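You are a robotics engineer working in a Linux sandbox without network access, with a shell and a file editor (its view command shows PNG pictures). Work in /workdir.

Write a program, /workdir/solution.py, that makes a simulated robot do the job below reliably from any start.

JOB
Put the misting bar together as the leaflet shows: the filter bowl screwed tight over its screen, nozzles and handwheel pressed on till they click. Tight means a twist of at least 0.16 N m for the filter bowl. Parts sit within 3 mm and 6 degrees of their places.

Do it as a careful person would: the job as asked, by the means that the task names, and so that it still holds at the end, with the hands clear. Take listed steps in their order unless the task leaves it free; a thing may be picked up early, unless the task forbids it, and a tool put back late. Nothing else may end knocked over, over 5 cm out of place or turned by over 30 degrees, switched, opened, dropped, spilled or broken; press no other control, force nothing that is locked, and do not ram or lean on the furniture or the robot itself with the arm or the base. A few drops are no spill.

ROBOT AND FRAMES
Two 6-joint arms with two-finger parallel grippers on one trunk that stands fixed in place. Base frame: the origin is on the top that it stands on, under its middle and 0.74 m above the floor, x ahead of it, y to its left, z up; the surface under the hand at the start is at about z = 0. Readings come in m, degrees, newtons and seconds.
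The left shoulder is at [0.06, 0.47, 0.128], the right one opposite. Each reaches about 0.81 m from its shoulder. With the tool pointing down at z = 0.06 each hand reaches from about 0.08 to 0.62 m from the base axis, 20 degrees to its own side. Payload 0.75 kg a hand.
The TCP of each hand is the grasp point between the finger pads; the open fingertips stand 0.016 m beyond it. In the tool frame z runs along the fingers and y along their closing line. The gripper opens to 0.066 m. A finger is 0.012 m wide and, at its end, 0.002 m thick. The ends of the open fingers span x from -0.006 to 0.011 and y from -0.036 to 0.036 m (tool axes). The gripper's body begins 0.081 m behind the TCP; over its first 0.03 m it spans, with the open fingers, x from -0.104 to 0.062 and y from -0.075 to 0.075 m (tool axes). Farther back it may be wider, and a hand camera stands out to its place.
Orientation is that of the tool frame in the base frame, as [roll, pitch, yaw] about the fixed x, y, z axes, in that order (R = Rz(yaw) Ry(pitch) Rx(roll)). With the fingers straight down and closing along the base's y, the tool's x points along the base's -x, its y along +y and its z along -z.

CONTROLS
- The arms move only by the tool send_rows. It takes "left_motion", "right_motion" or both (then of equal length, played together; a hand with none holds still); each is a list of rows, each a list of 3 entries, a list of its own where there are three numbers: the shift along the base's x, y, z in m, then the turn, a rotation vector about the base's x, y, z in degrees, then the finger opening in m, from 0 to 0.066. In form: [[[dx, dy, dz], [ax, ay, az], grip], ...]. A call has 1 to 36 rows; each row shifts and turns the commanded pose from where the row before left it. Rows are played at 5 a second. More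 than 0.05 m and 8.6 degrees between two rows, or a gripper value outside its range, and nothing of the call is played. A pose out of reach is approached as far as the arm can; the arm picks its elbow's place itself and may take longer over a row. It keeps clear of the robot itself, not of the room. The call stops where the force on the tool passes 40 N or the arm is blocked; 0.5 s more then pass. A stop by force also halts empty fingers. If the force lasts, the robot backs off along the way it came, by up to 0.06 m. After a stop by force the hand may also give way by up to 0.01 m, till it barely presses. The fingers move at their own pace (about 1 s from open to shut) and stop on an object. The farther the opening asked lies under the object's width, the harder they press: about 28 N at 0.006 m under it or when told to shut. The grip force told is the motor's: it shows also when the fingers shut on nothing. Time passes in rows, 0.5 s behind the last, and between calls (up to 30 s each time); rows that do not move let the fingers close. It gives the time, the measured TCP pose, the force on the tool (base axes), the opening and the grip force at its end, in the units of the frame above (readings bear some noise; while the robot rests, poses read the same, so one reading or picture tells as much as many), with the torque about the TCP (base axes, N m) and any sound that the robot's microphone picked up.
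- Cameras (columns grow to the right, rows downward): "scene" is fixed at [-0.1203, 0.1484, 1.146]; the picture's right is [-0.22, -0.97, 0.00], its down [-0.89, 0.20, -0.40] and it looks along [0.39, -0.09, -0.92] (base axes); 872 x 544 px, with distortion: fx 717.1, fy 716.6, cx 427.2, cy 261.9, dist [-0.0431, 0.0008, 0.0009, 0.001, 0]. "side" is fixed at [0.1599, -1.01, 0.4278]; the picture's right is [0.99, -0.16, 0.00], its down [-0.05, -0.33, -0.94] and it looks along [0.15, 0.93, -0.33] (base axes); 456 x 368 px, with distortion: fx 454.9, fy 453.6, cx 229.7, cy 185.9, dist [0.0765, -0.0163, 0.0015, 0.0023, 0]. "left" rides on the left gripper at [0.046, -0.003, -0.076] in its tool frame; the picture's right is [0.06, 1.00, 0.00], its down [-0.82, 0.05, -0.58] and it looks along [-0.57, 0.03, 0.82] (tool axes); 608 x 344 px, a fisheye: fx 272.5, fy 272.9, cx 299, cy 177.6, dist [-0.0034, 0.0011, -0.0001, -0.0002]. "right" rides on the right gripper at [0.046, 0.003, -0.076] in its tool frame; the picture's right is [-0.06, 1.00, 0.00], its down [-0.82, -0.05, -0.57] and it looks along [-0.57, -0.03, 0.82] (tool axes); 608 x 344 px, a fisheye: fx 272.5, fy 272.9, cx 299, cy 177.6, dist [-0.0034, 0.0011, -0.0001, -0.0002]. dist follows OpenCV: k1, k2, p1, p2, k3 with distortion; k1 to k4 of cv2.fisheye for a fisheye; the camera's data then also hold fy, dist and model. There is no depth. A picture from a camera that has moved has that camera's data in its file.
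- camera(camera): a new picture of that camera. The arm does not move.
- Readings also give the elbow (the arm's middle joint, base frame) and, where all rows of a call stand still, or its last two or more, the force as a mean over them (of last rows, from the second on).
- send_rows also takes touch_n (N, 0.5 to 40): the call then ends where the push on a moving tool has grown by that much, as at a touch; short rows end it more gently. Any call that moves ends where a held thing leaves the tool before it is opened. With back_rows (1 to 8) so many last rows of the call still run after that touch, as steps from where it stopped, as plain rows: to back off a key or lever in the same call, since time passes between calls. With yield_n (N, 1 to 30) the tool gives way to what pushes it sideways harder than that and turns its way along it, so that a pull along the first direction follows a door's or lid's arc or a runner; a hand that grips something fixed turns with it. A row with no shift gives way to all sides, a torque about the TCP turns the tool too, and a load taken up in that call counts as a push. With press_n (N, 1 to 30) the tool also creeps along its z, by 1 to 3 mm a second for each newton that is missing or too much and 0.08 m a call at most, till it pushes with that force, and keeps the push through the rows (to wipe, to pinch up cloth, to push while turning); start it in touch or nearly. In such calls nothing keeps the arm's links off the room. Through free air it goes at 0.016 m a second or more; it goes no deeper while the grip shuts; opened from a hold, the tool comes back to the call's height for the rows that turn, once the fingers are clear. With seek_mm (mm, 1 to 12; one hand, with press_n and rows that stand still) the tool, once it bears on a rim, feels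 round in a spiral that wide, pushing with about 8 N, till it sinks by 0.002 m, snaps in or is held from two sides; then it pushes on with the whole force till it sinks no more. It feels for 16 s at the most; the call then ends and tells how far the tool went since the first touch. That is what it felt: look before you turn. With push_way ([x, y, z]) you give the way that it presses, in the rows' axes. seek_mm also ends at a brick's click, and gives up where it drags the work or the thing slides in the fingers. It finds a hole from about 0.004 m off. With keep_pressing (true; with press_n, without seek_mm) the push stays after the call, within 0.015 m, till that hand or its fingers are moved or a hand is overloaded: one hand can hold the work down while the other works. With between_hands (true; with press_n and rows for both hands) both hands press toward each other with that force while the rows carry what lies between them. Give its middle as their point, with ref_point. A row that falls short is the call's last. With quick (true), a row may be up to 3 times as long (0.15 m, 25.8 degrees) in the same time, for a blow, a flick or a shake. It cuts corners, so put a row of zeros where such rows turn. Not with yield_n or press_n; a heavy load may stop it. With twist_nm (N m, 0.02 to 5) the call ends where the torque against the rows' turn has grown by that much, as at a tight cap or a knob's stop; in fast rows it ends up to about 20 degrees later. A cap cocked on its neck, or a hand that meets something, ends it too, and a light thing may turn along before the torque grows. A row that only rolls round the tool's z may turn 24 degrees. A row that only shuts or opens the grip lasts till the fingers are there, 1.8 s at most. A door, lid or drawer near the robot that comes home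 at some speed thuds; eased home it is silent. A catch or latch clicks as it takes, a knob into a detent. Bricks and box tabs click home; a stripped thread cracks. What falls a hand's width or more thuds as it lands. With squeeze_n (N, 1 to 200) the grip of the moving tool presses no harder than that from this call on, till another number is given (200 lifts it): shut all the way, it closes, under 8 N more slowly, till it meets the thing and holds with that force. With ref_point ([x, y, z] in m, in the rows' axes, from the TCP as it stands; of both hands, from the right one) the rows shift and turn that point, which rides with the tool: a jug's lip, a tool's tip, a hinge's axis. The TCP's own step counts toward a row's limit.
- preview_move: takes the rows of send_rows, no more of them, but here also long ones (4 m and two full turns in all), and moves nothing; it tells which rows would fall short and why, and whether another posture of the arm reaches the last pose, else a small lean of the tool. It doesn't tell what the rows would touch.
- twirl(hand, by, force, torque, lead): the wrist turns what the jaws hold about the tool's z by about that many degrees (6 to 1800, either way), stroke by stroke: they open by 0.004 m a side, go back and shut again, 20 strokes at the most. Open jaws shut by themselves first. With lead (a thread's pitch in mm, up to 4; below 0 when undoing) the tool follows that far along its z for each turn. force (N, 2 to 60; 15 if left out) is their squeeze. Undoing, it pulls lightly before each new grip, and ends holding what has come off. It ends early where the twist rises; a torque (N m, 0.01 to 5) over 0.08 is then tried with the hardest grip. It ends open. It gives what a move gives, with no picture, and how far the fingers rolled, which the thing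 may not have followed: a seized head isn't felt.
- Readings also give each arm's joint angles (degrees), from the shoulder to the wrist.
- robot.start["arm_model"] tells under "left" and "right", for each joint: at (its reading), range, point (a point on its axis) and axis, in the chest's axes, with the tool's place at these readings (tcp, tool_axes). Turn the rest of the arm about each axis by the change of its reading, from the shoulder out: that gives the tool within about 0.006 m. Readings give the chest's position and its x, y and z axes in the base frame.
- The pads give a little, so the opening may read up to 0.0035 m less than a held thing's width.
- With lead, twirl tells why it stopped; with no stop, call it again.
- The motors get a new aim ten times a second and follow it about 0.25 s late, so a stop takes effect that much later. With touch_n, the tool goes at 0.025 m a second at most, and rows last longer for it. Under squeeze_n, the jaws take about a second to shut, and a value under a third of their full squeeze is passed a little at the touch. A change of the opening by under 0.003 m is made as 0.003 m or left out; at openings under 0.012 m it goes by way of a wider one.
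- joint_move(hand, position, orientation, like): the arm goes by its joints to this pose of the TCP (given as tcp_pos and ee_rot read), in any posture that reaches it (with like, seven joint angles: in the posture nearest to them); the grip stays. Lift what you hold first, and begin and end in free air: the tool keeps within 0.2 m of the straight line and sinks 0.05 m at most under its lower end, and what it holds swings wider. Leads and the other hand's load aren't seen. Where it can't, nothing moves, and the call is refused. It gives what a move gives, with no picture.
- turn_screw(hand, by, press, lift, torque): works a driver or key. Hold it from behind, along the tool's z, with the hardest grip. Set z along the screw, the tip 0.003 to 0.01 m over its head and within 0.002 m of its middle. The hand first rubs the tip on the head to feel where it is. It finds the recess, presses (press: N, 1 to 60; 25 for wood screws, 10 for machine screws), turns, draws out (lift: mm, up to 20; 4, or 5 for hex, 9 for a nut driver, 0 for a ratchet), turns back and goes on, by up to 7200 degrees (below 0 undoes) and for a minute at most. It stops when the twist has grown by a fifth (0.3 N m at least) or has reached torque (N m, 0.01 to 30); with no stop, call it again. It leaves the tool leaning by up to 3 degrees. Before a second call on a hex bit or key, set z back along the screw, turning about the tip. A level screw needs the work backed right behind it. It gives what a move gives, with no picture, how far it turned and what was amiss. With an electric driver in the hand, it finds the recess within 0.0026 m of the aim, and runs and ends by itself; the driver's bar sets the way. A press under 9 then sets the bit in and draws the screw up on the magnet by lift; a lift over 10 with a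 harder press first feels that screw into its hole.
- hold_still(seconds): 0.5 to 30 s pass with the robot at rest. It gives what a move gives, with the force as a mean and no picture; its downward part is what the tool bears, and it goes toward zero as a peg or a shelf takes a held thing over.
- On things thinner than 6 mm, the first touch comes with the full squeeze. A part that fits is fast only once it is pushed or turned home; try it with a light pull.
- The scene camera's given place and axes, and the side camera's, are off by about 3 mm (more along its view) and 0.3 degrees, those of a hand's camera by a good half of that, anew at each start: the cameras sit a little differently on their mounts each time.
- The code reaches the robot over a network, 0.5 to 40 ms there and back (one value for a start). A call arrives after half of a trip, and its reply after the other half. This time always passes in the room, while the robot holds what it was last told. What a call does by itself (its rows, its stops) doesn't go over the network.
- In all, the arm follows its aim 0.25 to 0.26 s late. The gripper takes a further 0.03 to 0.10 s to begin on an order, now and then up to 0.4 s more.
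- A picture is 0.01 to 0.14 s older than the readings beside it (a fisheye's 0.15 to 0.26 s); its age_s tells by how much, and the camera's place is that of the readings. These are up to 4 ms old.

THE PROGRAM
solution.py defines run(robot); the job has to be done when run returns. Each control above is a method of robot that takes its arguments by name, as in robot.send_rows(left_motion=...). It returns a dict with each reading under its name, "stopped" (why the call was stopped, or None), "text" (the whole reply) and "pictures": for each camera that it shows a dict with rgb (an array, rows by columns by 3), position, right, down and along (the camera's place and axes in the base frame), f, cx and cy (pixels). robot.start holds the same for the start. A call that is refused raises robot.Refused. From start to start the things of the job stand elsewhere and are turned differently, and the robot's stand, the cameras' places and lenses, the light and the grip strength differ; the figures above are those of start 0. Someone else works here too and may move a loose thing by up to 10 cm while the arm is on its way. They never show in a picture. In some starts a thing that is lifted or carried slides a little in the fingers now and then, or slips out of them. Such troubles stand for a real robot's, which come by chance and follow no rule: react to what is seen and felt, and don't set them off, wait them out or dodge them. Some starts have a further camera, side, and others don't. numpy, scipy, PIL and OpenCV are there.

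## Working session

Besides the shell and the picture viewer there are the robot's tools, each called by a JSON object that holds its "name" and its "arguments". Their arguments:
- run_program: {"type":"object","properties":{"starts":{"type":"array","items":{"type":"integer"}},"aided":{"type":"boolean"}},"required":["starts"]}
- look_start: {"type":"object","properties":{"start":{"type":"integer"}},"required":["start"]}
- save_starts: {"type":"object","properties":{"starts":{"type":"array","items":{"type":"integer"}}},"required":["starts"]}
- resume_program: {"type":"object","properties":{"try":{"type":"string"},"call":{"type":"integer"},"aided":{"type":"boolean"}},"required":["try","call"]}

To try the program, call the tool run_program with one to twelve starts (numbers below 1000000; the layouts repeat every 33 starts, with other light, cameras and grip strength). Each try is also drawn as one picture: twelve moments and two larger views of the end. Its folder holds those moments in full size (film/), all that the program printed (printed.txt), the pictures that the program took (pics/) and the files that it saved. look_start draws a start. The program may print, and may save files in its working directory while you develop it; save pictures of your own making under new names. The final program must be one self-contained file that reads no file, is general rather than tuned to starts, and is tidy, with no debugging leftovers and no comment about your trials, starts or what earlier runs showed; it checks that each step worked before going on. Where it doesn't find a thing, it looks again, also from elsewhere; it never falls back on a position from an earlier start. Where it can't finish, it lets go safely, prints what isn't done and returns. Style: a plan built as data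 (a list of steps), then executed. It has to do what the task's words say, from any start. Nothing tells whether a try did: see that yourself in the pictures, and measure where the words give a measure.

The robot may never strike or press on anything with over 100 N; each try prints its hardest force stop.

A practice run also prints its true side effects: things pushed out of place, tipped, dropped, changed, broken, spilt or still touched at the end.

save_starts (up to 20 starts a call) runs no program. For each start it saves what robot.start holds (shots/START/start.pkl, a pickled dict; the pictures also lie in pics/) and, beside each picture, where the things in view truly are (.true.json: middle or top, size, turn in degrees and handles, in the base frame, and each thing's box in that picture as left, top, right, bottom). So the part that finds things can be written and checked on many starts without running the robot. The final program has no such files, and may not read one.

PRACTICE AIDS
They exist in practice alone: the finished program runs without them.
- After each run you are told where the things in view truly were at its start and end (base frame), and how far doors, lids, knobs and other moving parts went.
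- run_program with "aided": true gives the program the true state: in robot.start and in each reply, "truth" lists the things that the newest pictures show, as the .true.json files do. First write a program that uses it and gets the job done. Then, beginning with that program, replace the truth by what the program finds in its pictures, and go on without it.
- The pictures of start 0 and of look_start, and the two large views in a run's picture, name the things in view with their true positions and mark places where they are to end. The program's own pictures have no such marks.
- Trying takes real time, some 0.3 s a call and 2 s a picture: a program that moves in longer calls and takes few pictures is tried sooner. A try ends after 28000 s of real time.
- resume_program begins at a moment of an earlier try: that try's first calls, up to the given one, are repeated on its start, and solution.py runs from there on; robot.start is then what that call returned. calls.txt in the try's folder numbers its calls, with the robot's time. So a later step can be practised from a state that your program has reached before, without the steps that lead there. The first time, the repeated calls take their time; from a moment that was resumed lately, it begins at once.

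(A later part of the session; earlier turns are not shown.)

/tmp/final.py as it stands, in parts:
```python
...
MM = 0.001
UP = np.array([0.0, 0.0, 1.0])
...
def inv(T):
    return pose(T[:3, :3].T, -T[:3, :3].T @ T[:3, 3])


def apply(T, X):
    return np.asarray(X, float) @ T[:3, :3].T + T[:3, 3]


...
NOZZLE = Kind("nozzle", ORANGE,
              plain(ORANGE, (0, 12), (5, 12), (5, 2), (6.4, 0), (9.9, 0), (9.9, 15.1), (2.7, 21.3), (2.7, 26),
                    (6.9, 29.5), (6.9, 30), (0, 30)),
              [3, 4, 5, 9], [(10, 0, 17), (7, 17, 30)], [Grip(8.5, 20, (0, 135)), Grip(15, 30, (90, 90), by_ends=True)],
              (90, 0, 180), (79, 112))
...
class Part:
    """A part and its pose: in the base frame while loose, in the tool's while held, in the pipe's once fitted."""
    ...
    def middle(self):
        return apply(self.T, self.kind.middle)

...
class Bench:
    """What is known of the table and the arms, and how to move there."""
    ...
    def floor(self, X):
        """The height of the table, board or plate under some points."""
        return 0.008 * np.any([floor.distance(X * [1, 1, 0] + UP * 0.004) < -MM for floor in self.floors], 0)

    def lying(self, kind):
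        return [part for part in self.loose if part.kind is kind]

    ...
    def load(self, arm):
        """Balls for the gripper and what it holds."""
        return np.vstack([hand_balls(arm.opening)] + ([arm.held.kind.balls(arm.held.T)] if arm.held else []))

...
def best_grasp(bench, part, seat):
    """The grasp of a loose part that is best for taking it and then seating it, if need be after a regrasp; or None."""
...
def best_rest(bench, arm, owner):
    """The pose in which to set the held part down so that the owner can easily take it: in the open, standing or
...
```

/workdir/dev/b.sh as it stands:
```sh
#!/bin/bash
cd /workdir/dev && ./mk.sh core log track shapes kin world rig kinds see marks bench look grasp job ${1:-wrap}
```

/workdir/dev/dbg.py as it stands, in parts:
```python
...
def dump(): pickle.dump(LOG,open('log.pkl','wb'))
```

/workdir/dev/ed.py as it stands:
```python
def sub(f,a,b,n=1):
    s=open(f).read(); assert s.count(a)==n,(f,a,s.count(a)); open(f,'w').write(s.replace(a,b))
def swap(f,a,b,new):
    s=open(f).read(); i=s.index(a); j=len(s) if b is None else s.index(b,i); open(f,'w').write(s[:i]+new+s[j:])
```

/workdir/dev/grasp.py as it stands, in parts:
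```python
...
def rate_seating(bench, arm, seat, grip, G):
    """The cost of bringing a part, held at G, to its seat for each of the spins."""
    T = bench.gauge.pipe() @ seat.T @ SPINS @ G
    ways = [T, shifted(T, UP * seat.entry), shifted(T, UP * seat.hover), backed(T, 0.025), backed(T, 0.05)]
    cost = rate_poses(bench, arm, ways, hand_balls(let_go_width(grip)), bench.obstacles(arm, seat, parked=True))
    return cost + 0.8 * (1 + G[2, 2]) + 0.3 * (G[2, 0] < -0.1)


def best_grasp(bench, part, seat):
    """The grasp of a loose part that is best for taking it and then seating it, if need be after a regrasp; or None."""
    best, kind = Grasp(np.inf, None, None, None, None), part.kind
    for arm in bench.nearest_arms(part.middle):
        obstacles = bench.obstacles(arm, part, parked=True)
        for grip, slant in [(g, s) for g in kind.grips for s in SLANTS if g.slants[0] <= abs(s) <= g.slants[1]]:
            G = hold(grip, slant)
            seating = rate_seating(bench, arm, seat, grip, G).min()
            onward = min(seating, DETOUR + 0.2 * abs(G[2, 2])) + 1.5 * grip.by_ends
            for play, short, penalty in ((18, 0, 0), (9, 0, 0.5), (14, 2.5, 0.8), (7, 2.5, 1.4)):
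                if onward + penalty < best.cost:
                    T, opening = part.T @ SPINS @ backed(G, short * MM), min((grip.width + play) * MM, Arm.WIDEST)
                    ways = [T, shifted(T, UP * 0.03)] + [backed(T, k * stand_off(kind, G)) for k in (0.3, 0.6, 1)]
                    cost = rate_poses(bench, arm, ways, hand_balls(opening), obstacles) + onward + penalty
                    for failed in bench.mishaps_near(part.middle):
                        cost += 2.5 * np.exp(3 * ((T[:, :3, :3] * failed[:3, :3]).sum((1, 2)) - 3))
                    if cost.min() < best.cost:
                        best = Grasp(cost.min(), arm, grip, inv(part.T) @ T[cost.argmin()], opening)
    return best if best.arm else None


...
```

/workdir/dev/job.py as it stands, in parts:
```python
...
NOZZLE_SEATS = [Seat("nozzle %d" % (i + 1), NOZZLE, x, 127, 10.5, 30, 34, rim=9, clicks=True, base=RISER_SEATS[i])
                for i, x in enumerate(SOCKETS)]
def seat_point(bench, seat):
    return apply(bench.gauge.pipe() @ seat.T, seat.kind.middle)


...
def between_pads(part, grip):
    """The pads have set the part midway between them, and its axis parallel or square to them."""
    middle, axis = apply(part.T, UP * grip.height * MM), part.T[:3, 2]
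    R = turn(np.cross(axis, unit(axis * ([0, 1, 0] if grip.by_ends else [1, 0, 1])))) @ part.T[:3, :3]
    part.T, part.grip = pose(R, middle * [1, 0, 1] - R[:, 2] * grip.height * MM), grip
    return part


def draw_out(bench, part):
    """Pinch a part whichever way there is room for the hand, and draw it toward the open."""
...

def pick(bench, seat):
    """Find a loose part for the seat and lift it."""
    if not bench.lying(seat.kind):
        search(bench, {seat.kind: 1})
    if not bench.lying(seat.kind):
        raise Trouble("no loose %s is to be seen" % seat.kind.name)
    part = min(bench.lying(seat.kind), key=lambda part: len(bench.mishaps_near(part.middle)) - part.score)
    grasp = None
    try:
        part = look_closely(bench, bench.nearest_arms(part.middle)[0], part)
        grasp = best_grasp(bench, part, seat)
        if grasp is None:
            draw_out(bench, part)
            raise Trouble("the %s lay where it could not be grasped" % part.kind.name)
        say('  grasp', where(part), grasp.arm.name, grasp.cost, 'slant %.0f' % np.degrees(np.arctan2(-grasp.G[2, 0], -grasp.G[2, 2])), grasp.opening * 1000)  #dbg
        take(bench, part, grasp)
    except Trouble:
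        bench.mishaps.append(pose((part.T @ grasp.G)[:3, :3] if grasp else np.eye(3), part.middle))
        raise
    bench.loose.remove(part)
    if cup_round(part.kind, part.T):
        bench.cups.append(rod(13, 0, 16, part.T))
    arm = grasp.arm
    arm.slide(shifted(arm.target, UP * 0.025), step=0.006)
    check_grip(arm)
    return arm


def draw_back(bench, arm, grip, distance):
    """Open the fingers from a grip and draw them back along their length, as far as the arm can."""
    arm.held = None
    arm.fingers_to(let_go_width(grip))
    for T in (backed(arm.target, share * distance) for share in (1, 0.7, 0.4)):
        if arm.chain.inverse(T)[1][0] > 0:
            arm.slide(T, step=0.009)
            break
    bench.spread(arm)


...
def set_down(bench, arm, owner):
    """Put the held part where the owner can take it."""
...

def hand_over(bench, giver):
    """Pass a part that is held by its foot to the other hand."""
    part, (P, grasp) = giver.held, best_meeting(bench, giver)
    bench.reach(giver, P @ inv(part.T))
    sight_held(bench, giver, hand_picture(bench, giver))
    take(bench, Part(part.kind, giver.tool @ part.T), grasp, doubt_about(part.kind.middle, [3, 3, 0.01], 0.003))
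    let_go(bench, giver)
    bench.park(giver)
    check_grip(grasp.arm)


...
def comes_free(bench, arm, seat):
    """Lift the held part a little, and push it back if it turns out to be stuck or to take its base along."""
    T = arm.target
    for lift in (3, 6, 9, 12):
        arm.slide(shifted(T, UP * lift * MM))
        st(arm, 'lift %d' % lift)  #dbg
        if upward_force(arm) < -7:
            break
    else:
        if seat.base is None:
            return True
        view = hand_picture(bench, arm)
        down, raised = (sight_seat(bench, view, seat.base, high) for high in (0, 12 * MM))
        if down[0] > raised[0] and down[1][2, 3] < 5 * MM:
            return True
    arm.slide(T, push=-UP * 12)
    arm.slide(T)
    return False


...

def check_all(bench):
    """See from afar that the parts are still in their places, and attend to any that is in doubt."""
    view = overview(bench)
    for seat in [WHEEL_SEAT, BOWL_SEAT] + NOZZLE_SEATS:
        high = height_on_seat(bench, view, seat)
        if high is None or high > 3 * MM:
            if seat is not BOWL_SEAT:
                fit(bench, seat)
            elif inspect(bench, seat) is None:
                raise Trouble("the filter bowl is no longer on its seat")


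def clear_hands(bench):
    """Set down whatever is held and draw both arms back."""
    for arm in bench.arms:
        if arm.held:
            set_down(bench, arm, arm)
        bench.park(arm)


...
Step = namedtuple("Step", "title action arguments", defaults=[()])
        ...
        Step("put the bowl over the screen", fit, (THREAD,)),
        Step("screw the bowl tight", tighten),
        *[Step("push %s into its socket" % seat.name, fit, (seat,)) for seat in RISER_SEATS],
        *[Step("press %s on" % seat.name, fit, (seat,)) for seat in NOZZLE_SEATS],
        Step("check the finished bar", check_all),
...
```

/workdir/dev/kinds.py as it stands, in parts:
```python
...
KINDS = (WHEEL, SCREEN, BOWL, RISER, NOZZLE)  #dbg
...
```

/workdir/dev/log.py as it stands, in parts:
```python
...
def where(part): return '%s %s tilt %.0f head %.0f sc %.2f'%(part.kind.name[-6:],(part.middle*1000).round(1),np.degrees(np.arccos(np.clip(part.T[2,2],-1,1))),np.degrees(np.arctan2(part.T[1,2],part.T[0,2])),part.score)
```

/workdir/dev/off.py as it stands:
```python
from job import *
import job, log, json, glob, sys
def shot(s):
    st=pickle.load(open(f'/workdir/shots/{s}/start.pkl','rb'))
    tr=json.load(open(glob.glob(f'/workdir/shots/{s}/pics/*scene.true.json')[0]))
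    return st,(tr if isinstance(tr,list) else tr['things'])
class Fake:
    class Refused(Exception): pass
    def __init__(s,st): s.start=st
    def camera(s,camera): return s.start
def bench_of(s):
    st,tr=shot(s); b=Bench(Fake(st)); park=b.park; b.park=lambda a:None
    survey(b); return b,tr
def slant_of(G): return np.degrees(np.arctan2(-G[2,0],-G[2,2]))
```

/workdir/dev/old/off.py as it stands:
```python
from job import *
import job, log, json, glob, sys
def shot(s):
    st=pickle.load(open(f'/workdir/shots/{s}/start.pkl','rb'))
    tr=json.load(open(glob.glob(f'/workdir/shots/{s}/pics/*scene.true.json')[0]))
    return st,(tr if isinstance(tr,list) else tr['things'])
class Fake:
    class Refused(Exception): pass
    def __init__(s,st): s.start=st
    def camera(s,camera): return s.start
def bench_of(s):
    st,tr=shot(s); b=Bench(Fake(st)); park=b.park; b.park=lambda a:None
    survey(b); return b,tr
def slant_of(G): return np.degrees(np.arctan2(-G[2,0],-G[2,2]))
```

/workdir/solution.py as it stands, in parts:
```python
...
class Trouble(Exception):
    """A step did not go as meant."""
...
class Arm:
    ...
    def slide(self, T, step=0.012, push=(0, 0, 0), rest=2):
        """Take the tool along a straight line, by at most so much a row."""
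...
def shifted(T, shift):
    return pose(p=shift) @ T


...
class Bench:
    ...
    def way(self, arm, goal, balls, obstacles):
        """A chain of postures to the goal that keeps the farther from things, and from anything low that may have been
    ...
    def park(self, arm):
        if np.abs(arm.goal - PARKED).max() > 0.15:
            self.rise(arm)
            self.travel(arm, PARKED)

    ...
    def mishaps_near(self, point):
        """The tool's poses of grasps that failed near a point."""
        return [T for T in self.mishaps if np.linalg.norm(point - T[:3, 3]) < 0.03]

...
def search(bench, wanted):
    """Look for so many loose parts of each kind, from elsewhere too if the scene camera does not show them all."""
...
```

```bash
cd /workdir/dev && cat > t_edge2.py <<'E'
from off import *
import os
def cached(s):
    f=f'/tmp/b{s}.pkl'
    if not os.path.exists(f):
        b,tr=bench_of(s)
        pickle.dump((b.gauge.x,b.gauge.cov,b.gauge.pipe_guess,b.leaflet,b.boards,b.cloth,[(p.kind.name,p.T,p.score) for p in b.loose]),open(f,'wb'))
    st,tr=shot(s); b=Bench(Fake(st))
    b.gauge.x,b.gauge.cov,b.gauge.pipe_guess,b.leaflet,b.boards,b.cloth,L=pickle.load(open(f,'rb'))
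    K={k.name:k for k in KINDS}; b.loose=[Part(K[n],T,sc) for n,T,sc in L]
    return b
def brink(bench, part):
    sides = apply(part.T, UP * 8 * MM) + np.cross(part.T[:3, 2], UP) * [[0.01], [-0.01]]
    return part.middle[2] > 0.0135 and np.ptp(bench.floor(sides)) > 0
if __name__=='__main__':
  for s in map(int,sys.argv[1:]):
    b=cached(s)
    for p in b.lying(NOZZLE):
        if brink(b,p):
            near=min(NOZZLE_SEATS,key=lambda seat:np.linalg.norm(seat_point(b,seat)-p.middle))
            g=best_grasp(b,p,near)
            if g is None: print(s,where(p),'NO GRASP'); continue
            arm=g.arm; arm.held=between_pads(Part(NOZZLE,inv(g.G)),g.grip); b.loose.remove(p)
            r=best_rest(b,arm,arm)
            print(s,where(p),arm.name,'cost %.1f slant %.0f'%(g.cost,slant_of(g.G)),g.grip.by_ends,'->',where(Part(NOZZLE,r)),flush=True)
            arm.held=None
E
echo 1 2 4 5 9 15 16 18 19 22 23 24 25 30 31 | OMP_NUM_THREADS=1 OPENBLAS_NUM_THREADS=1 xargs -P 2 -n 8 python3 t_edge2.py | sort -n; grep -h "set down" ../runs/02[4-9]*/out.txt | awk '{print $4,$(NF-5),$(NF-4)}' | sort | uniq -c
```

```text
1 nozzle [ 248.4 -273.6   17.1] tilt 108 head -117 sc 0.69 right cost 1.4 slant -90 False -> nozzle [140.  -80.    9.9] tilt 90 head -100 sc 1.00
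2 nozzle [ 447.5 -334.7   19.3] tilt 89 head -78 sc 0.85 right cost 1.6 slant -75 False -> nozzle [ 100.  -120.     9.9] tilt 90 head -100 sc 1.00
5 nozzle [ 344.5 -418.2   17.2] tilt 96 head -169 sc 0.68 right cost 3.1 slant -90 False -> nozzle [ 120.  -100.     9.9] tilt 90 head -100 sc 1.00
16 nozzle [ 414.9 -422.3   17.1] tilt 104 head -143 sc 0.66 right cost 2.7 slant -75 False -> nozzle [ 540.  -400.     9.9] tilt 90 head 180 sc 1.00
22 nozzle [ 255.2 -323.1   17.8] tilt 91 head 86 sc 0.60 right cost 0.9 slant -45 False -> nozzle [ 120.  -100.     9.9] tilt 90 head -60 sc 1.00
23 nozzle [ 244.  -424.4   14.8] tilt 87 head -45 sc 0.88 right cost 3.8 slant 45 False -> nozzle [ 540. -400.   15.] tilt 0 head 0 sc 1.00
24 nozzle [ 244.9 -239.3   18.5] tilt 74 head 77 sc 0.53 right cost 1.1 slant -60 False -> nozzle [ 360.  -100.     9.9] tilt 90 head -140 sc 1.00
30 nozzle [ 479.3 -287.7   18.2] tilt 87 head -79 sc 0.68 right cost 2.1 slant -45 False -> nozzle [140.  -80.    9.9] tilt 90 head -120 sc 1.00
31 nozzle [ 256.5 -211.3   17.4] tilt 88 head -1 sc 0.78 right cost 2.0 slant -60 False -> nozzle [ 100.  -140.     9.9] tilt 90 head -80 sc 1.00
      8 dwheel tilt 0
      1 nozzle tilt 0
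     16 nozzle tilt 90
      4 r tilt 0
      1 riser tilt 93
      1 screen tilt 90
```

```bash
cd /workdir/dev && for f in ../runs/02[2-9]*/out.txt; do grep -h "set down nozzle\|grasp nozzle\|TROUBLE" $f | awk -v f=$f '/set down/{p=1; print f, $0; next} p&&/TROUBLE/{print "      ",$0} p&&/grasp/{print "            ->",$0; p=0}' | cut -c1-130; done
```

```text
../runs/022_start3/out.txt  655   set down nozzle [ 540.  -400.     9.9] tilt 90 head -160 sc 1.00
            ->  678   grasp nozzle [ 540.1 -398.1   10.3] tilt 89 head -159 sc 0.81 right 1.36 slant -60 38.0
../runs/022_start38/out.txt  630   set down nozzle [140.   20.    9.9] tilt 90 head 100 sc 1.00
            ->  665   grasp nozzle [138.4  20.1  10.7] tilt 88 head 100 sc 0.87 left 1.38 slant -60 38.0
../runs/022_start45/out.txt  782   set down nozzle [  60. -160.   15.] tilt 0 head 0 sc 1.00
        794 TROUBLE stopped in row 3 (right hand): the force on the tool passed its limit at 40 N (the readings are from after the
../runs/022_start45/out.txt  802   set down nozzle [  80. -140.   15.] tilt 0 head 0 sc 1.00
        835 TROUBLE the nozzle is not where it was
        988 TROUBLE the riser is not where it was
       1145 TROUBLE the riser is not where it was
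       1306 TROUBLE the riser is not where it was
       1466 TROUBLE the riser is not where it was
       1645 TROUBLE the fingers did not get round the riser as they should
       1697 TROUBLE the riser is not where it was
../runs/022_start59/out.txt  619   set down nozzle [ 120.  -100.     9.9] tilt 90 head 100 sc 1.00
            ->  648   grasp nozzle [ 122.1 -100.6   10.3] tilt 92 head 98 sc 0.83 left 1.96 slant -75 38.0
../runs/024_start40/out.txt  622   set down nozzle [140.    0.    9.9] tilt 90 head 100 sc 1.00
            ->  666   grasp nozzle [139.1   1.   10.5] tilt 89 head 100 sc 0.94 left 1.4 slant -60 38.0
../runs/024_start49/out.txt  639   set down nozzle [120.   20.    9.9] tilt 90 head 100 sc 1.00
            ->  686   grasp nozzle [119.   21.9  11.2] tilt 89 head 100 sc 0.90 left 1.54 slant -60 38.0
../runs/024_start56/out.txt  784   set down nozzle [120. -80.  15.] tilt 0 head 0 sc 1.00
        805 TROUBLE nozzle 3 does not go onto its seat
            ->  837   grasp nozzle [115.7 -89.1  15.6] tilt 0 head 64 sc 0.87 right 0.67 slant -0 38.0
../runs/024_start56/out.txt  904   set down nozzle [140.    0.    9.9] tilt 90 head -100 sc 1.00
            ->  932   grasp nozzle [146.3  -0.7  10.4] tilt 93 head -98 sc 0.87 right 1.46 slant -60 38.0
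../runs/025_start55/out.txt 1123   set down nozzle [  80.  -140.     9.9] tilt 90 head -120 sc 1.00
            -> 1161   grasp nozzle [  82.  -141.2   10.4] tilt 91 head -120 sc 0.85 right 1.58 slant -60 38.0
../runs/025_start62/out.txt 1147   set down nozzle [ 100.  -160.     9.9] tilt 90 head -120 sc 1.00
            -> 1184   grasp nozzle [ 101.1 -160.5   10.1] tilt 90 head -120 sc 0.88 right 1.59 slant -60 38.0
../runs/026_start67/out.txt 1278   set down nozzle [ 100.  -140.     9.9] tilt 90 head -100 sc 1.00
            -> 1307   grasp nozzle [ 103.1 -139.7   10.6] tilt 90 head -99 sc 0.87 right 1.51 slant -75 38.0
../runs/026_start68/out.txt  735   set down nozzle [ 540.  -400.     9.9] tilt 90 head -140 sc 1.00
        758 TROUBLE nozzle 1 does not go onto its seat
            ->  794   grasp nozzle [ 543.2 -395.4    9.9] tilt 92 head -139 sc 0.86 right 1.46 slant -60 38.0
../runs/026_start69/out.txt  667   set down nozzle [  20.  -160.     9.9] tilt 90 head 80 sc 1.00
            ->  703   grasp nozzle [  27.3 -161.1   10.1] tilt 89 head 80 sc 0.89 right 2.09 slant -75 38.0
../runs/028_start34/out.txt 1022   set down nozzle [140.  -60.    9.9] tilt 90 head -80 sc 1.00
       1046 TROUBLE there is no free way for the right arm 
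       1046 TROUBLE there is no free way for the right arm 
       1046 TROUBLE there is no free way for the right arm 
       1046 TROUBLE there is no free way for the right arm 
       1046 TROUBLE there is no free way for the right arm 
       1046 TROUBLE there is no free way for the right arm 
       1046 TROUBLE there is no free way for the right arm 
       1046 TROUBLE there is no free way for the right arm 
       1046 TROUBLE there is no free way for the right arm 
       1046 TROUBLE there is no free way for the right arm 
       1046 TROUBLE there is no free way for the right arm 
       1046 TROUBLE there is no free way for the right arm 
../runs/028_start67/out.txt  769   set down nozzle [ 120.  -120.     9.9] tilt 90 head -100 sc 1.00
            ->  794   grasp nozzle [ 116.2 -119.5   10.4] tilt 91 head -100 sc 0.87 right 2.48 slant -75 38.0
../runs/028_start70/out.txt  764   set down nozzle [ 120.  -100.     9.9] tilt 90 head 100 sc 1.00
            ->  801   grasp nozzle [ 114.7 -100.7   10. ] tilt 91 head 100 sc 0.88 right 2.24 slant -75 38.0
../runs/028_start98/out.txt  751   set down nozzle [120.  -80.    9.9] tilt 90 head -100 sc 1.00
        772 TROUBLE there is no free way for the right arm 
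        814 TROUBLE the nozzle lay where it could not be grasped 
            ->  814 TROUBLE the nozzle lay where it could not be grasped 
../runs/029_start34/out.txt  815   set down nozzle [140.  -60.    9.9] tilt 90 head -140 sc 1.00
        838 TROUBLE nozzle 1 does not go onto its seat 
            ->  875   grasp nozzle [149.6 -53.5  10.2] tilt 91 head -141 sc 0.79 right 1.56 slant -60 38.0
../runs/029_start34/out.txt  987   set down nozzle [ 140.  -100.     9.9] tilt 90 head -100 sc 1.00
            -> 1014   grasp nozzle [ 141.8 -100.    10.3] tilt 91 head -101 sc 0.90 right 1.7 slant -75 38.0
../runs/029_start67/out.txt  767   set down nozzle [ 120.  -100.     9.9] tilt 90 head -100 sc 1.00
            ->  795   grasp nozzle [ 120.4 -101.8   10.5] tilt 91 head -101 sc 0.89 right 2.48 slant -75 38.0
../runs/029_start98/out.txt  794   set down nozzle [ 540.  -400.     9.9] tilt 90 head 180 sc 1.00
        847 TROUBLE the nozzle lay where it could not be grasped 
            ->  847 TROUBLE the nozzle lay where it could not be grasped 
```

```bash
cd /workdir/dev && cp job.py old/job_b.py && cp grasp.py old/grasp_b.py && python3 - <<'E'
from ed import *
sub('grasp.py','''    """The grasp of a loose part that is best for taking it and then seating it, if need be after a regrasp; or None."""
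''','''    """The grasp of a loose part that is best for taking it and then seating it, if need be after a regrasp; or None.
    With no seat, it is only to be set down again."""
''')
sub('grasp.py','''            seating = rate_seating(bench, arm, seat, grip, G).min()
''','''            seating = rate_seating(bench, arm, seat, grip, G).min() if seat else np.inf
''')
sub('job.py','''def pick(bench, seat):
    """Find a loose part for the seat and lift it."""
    if not bench.lying(seat.kind):
        search(bench, {seat.kind: 1})
    if not bench.lying(seat.kind):
        raise Trouble("no loose %s is to be seen" % seat.kind.name)
    part = min(bench.lying(seat.kind), key=lambda part: len(bench.mishaps_near(part.middle)) - part.score)
    grasp = None
''','''def lift(bench, part, seat=None):
    """Look at a loose part from close by and lift it. Gives the arm that holds it."""
    grasp = None
''')
sub('job.py','''        if grasp is None:
            draw_out(bench, part)
''','''        if grasp is None:
            if seat:
                draw_out(bench, part)
''')
sub('job.py','''def draw_back(bench, arm, grip, distance):''','''def pick(bench, seat):
    """Find a loose part for the seat and lift it."""
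    if not bench.lying(seat.kind):
        search(bench, {seat.kind: 1})
    parts = bench.lying(seat.kind)
    if not parts:
        raise Trouble("no loose %s is to be seen" % seat.kind.name)
    return lift(bench, min(parts, key=lambda part: len(bench.mishaps_near(part.middle)) - part.score), seat)


def draw_back(bench, arm, grip, distance):''')
sub('job.py','''    for lift in (3, 6, 9, 12):
        arm.slide(shifted(T, UP * lift * MM))
        st(arm, 'lift %d' % lift)  #dbg
''','''    for height in (3, 6, 9, 12):
        arm.slide(shifted(T, UP * height * MM))
        st(arm, 'lift %d' % height)  #dbg
''')
sub('job.py','''def check_all(bench):''','''def could_roll_off(bench, part):
    """Whether a nozzle lies on a board and would leave it by rolling a little way."""
    sides = apply(part.T, UP * 8 * MM) + np.cross(part.T[:3, 2], UP) * [[0.012], [-0.012]]
    return part.middle[2] > part.kind.radius + 3.5 * MM and np.ptp(bench.floor(sides)) > 0


def secure_nozzles(bench):
    """Taking a riser jolts its board, so first lay nozzles from its edge on the open table, if they are easily had."""
    empty_hands(bench)
    for _ in NOZZLE_SEATS:
        parts = [part for part in bench.lying(NOZZLE) if could_roll_off(bench, part)]
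        if not parts or bench.tries > 1:
            break
        lift(bench, parts[0])
        empty_hands(bench)


def check_all(bench):''')
sub('job.py','''def clear_hands(bench):
    """Set down whatever is held and draw both arms back."""
    for arm in bench.arms:
        if arm.held:
            set_down(bench, arm, arm)
        bench.park(arm)
''','''def clear_hands(bench):
    empty_hands(bench)
    for arm in bench.arms:
        bench.park(arm)
''')
sub('job.py','''def hand_over(bench, giver):''','''def empty_hands(bench):
    for arm in bench.arms:
        if arm.held:
            set_down(bench, arm, arm)


def hand_over(bench, giver):''')
sub('job.py','''        Step("screw the bowl tight", tighten),
''','''        Step("screw the bowl tight", tighten),
        Step("take nozzles away from the boards' edges", secure_nozzles),
''')
E
grep -n "\blift\b" *.py | grep -v "^e[0-9]\|^t_\|^aid" | head -20; ./b.sh && python3 -m py_compile ../solution.py && echo ok
```

```text
job.py:100:def lift(bench, part, seat=None):
job.py:101:    """Look at a loose part from close by and lift it. Gives the arm that holds it."""
job.py:125:    """Find a loose part for the seat and lift it."""
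job.py:131:    return lift(bench, min(parts, key=lambda part: len(bench.mishaps_near(part.middle)) - part.score), seat)
job.py:275:        st(arm, 'lift %d' % height)  #dbg
job.py:492:        lift(bench, parts[0])
ok
```

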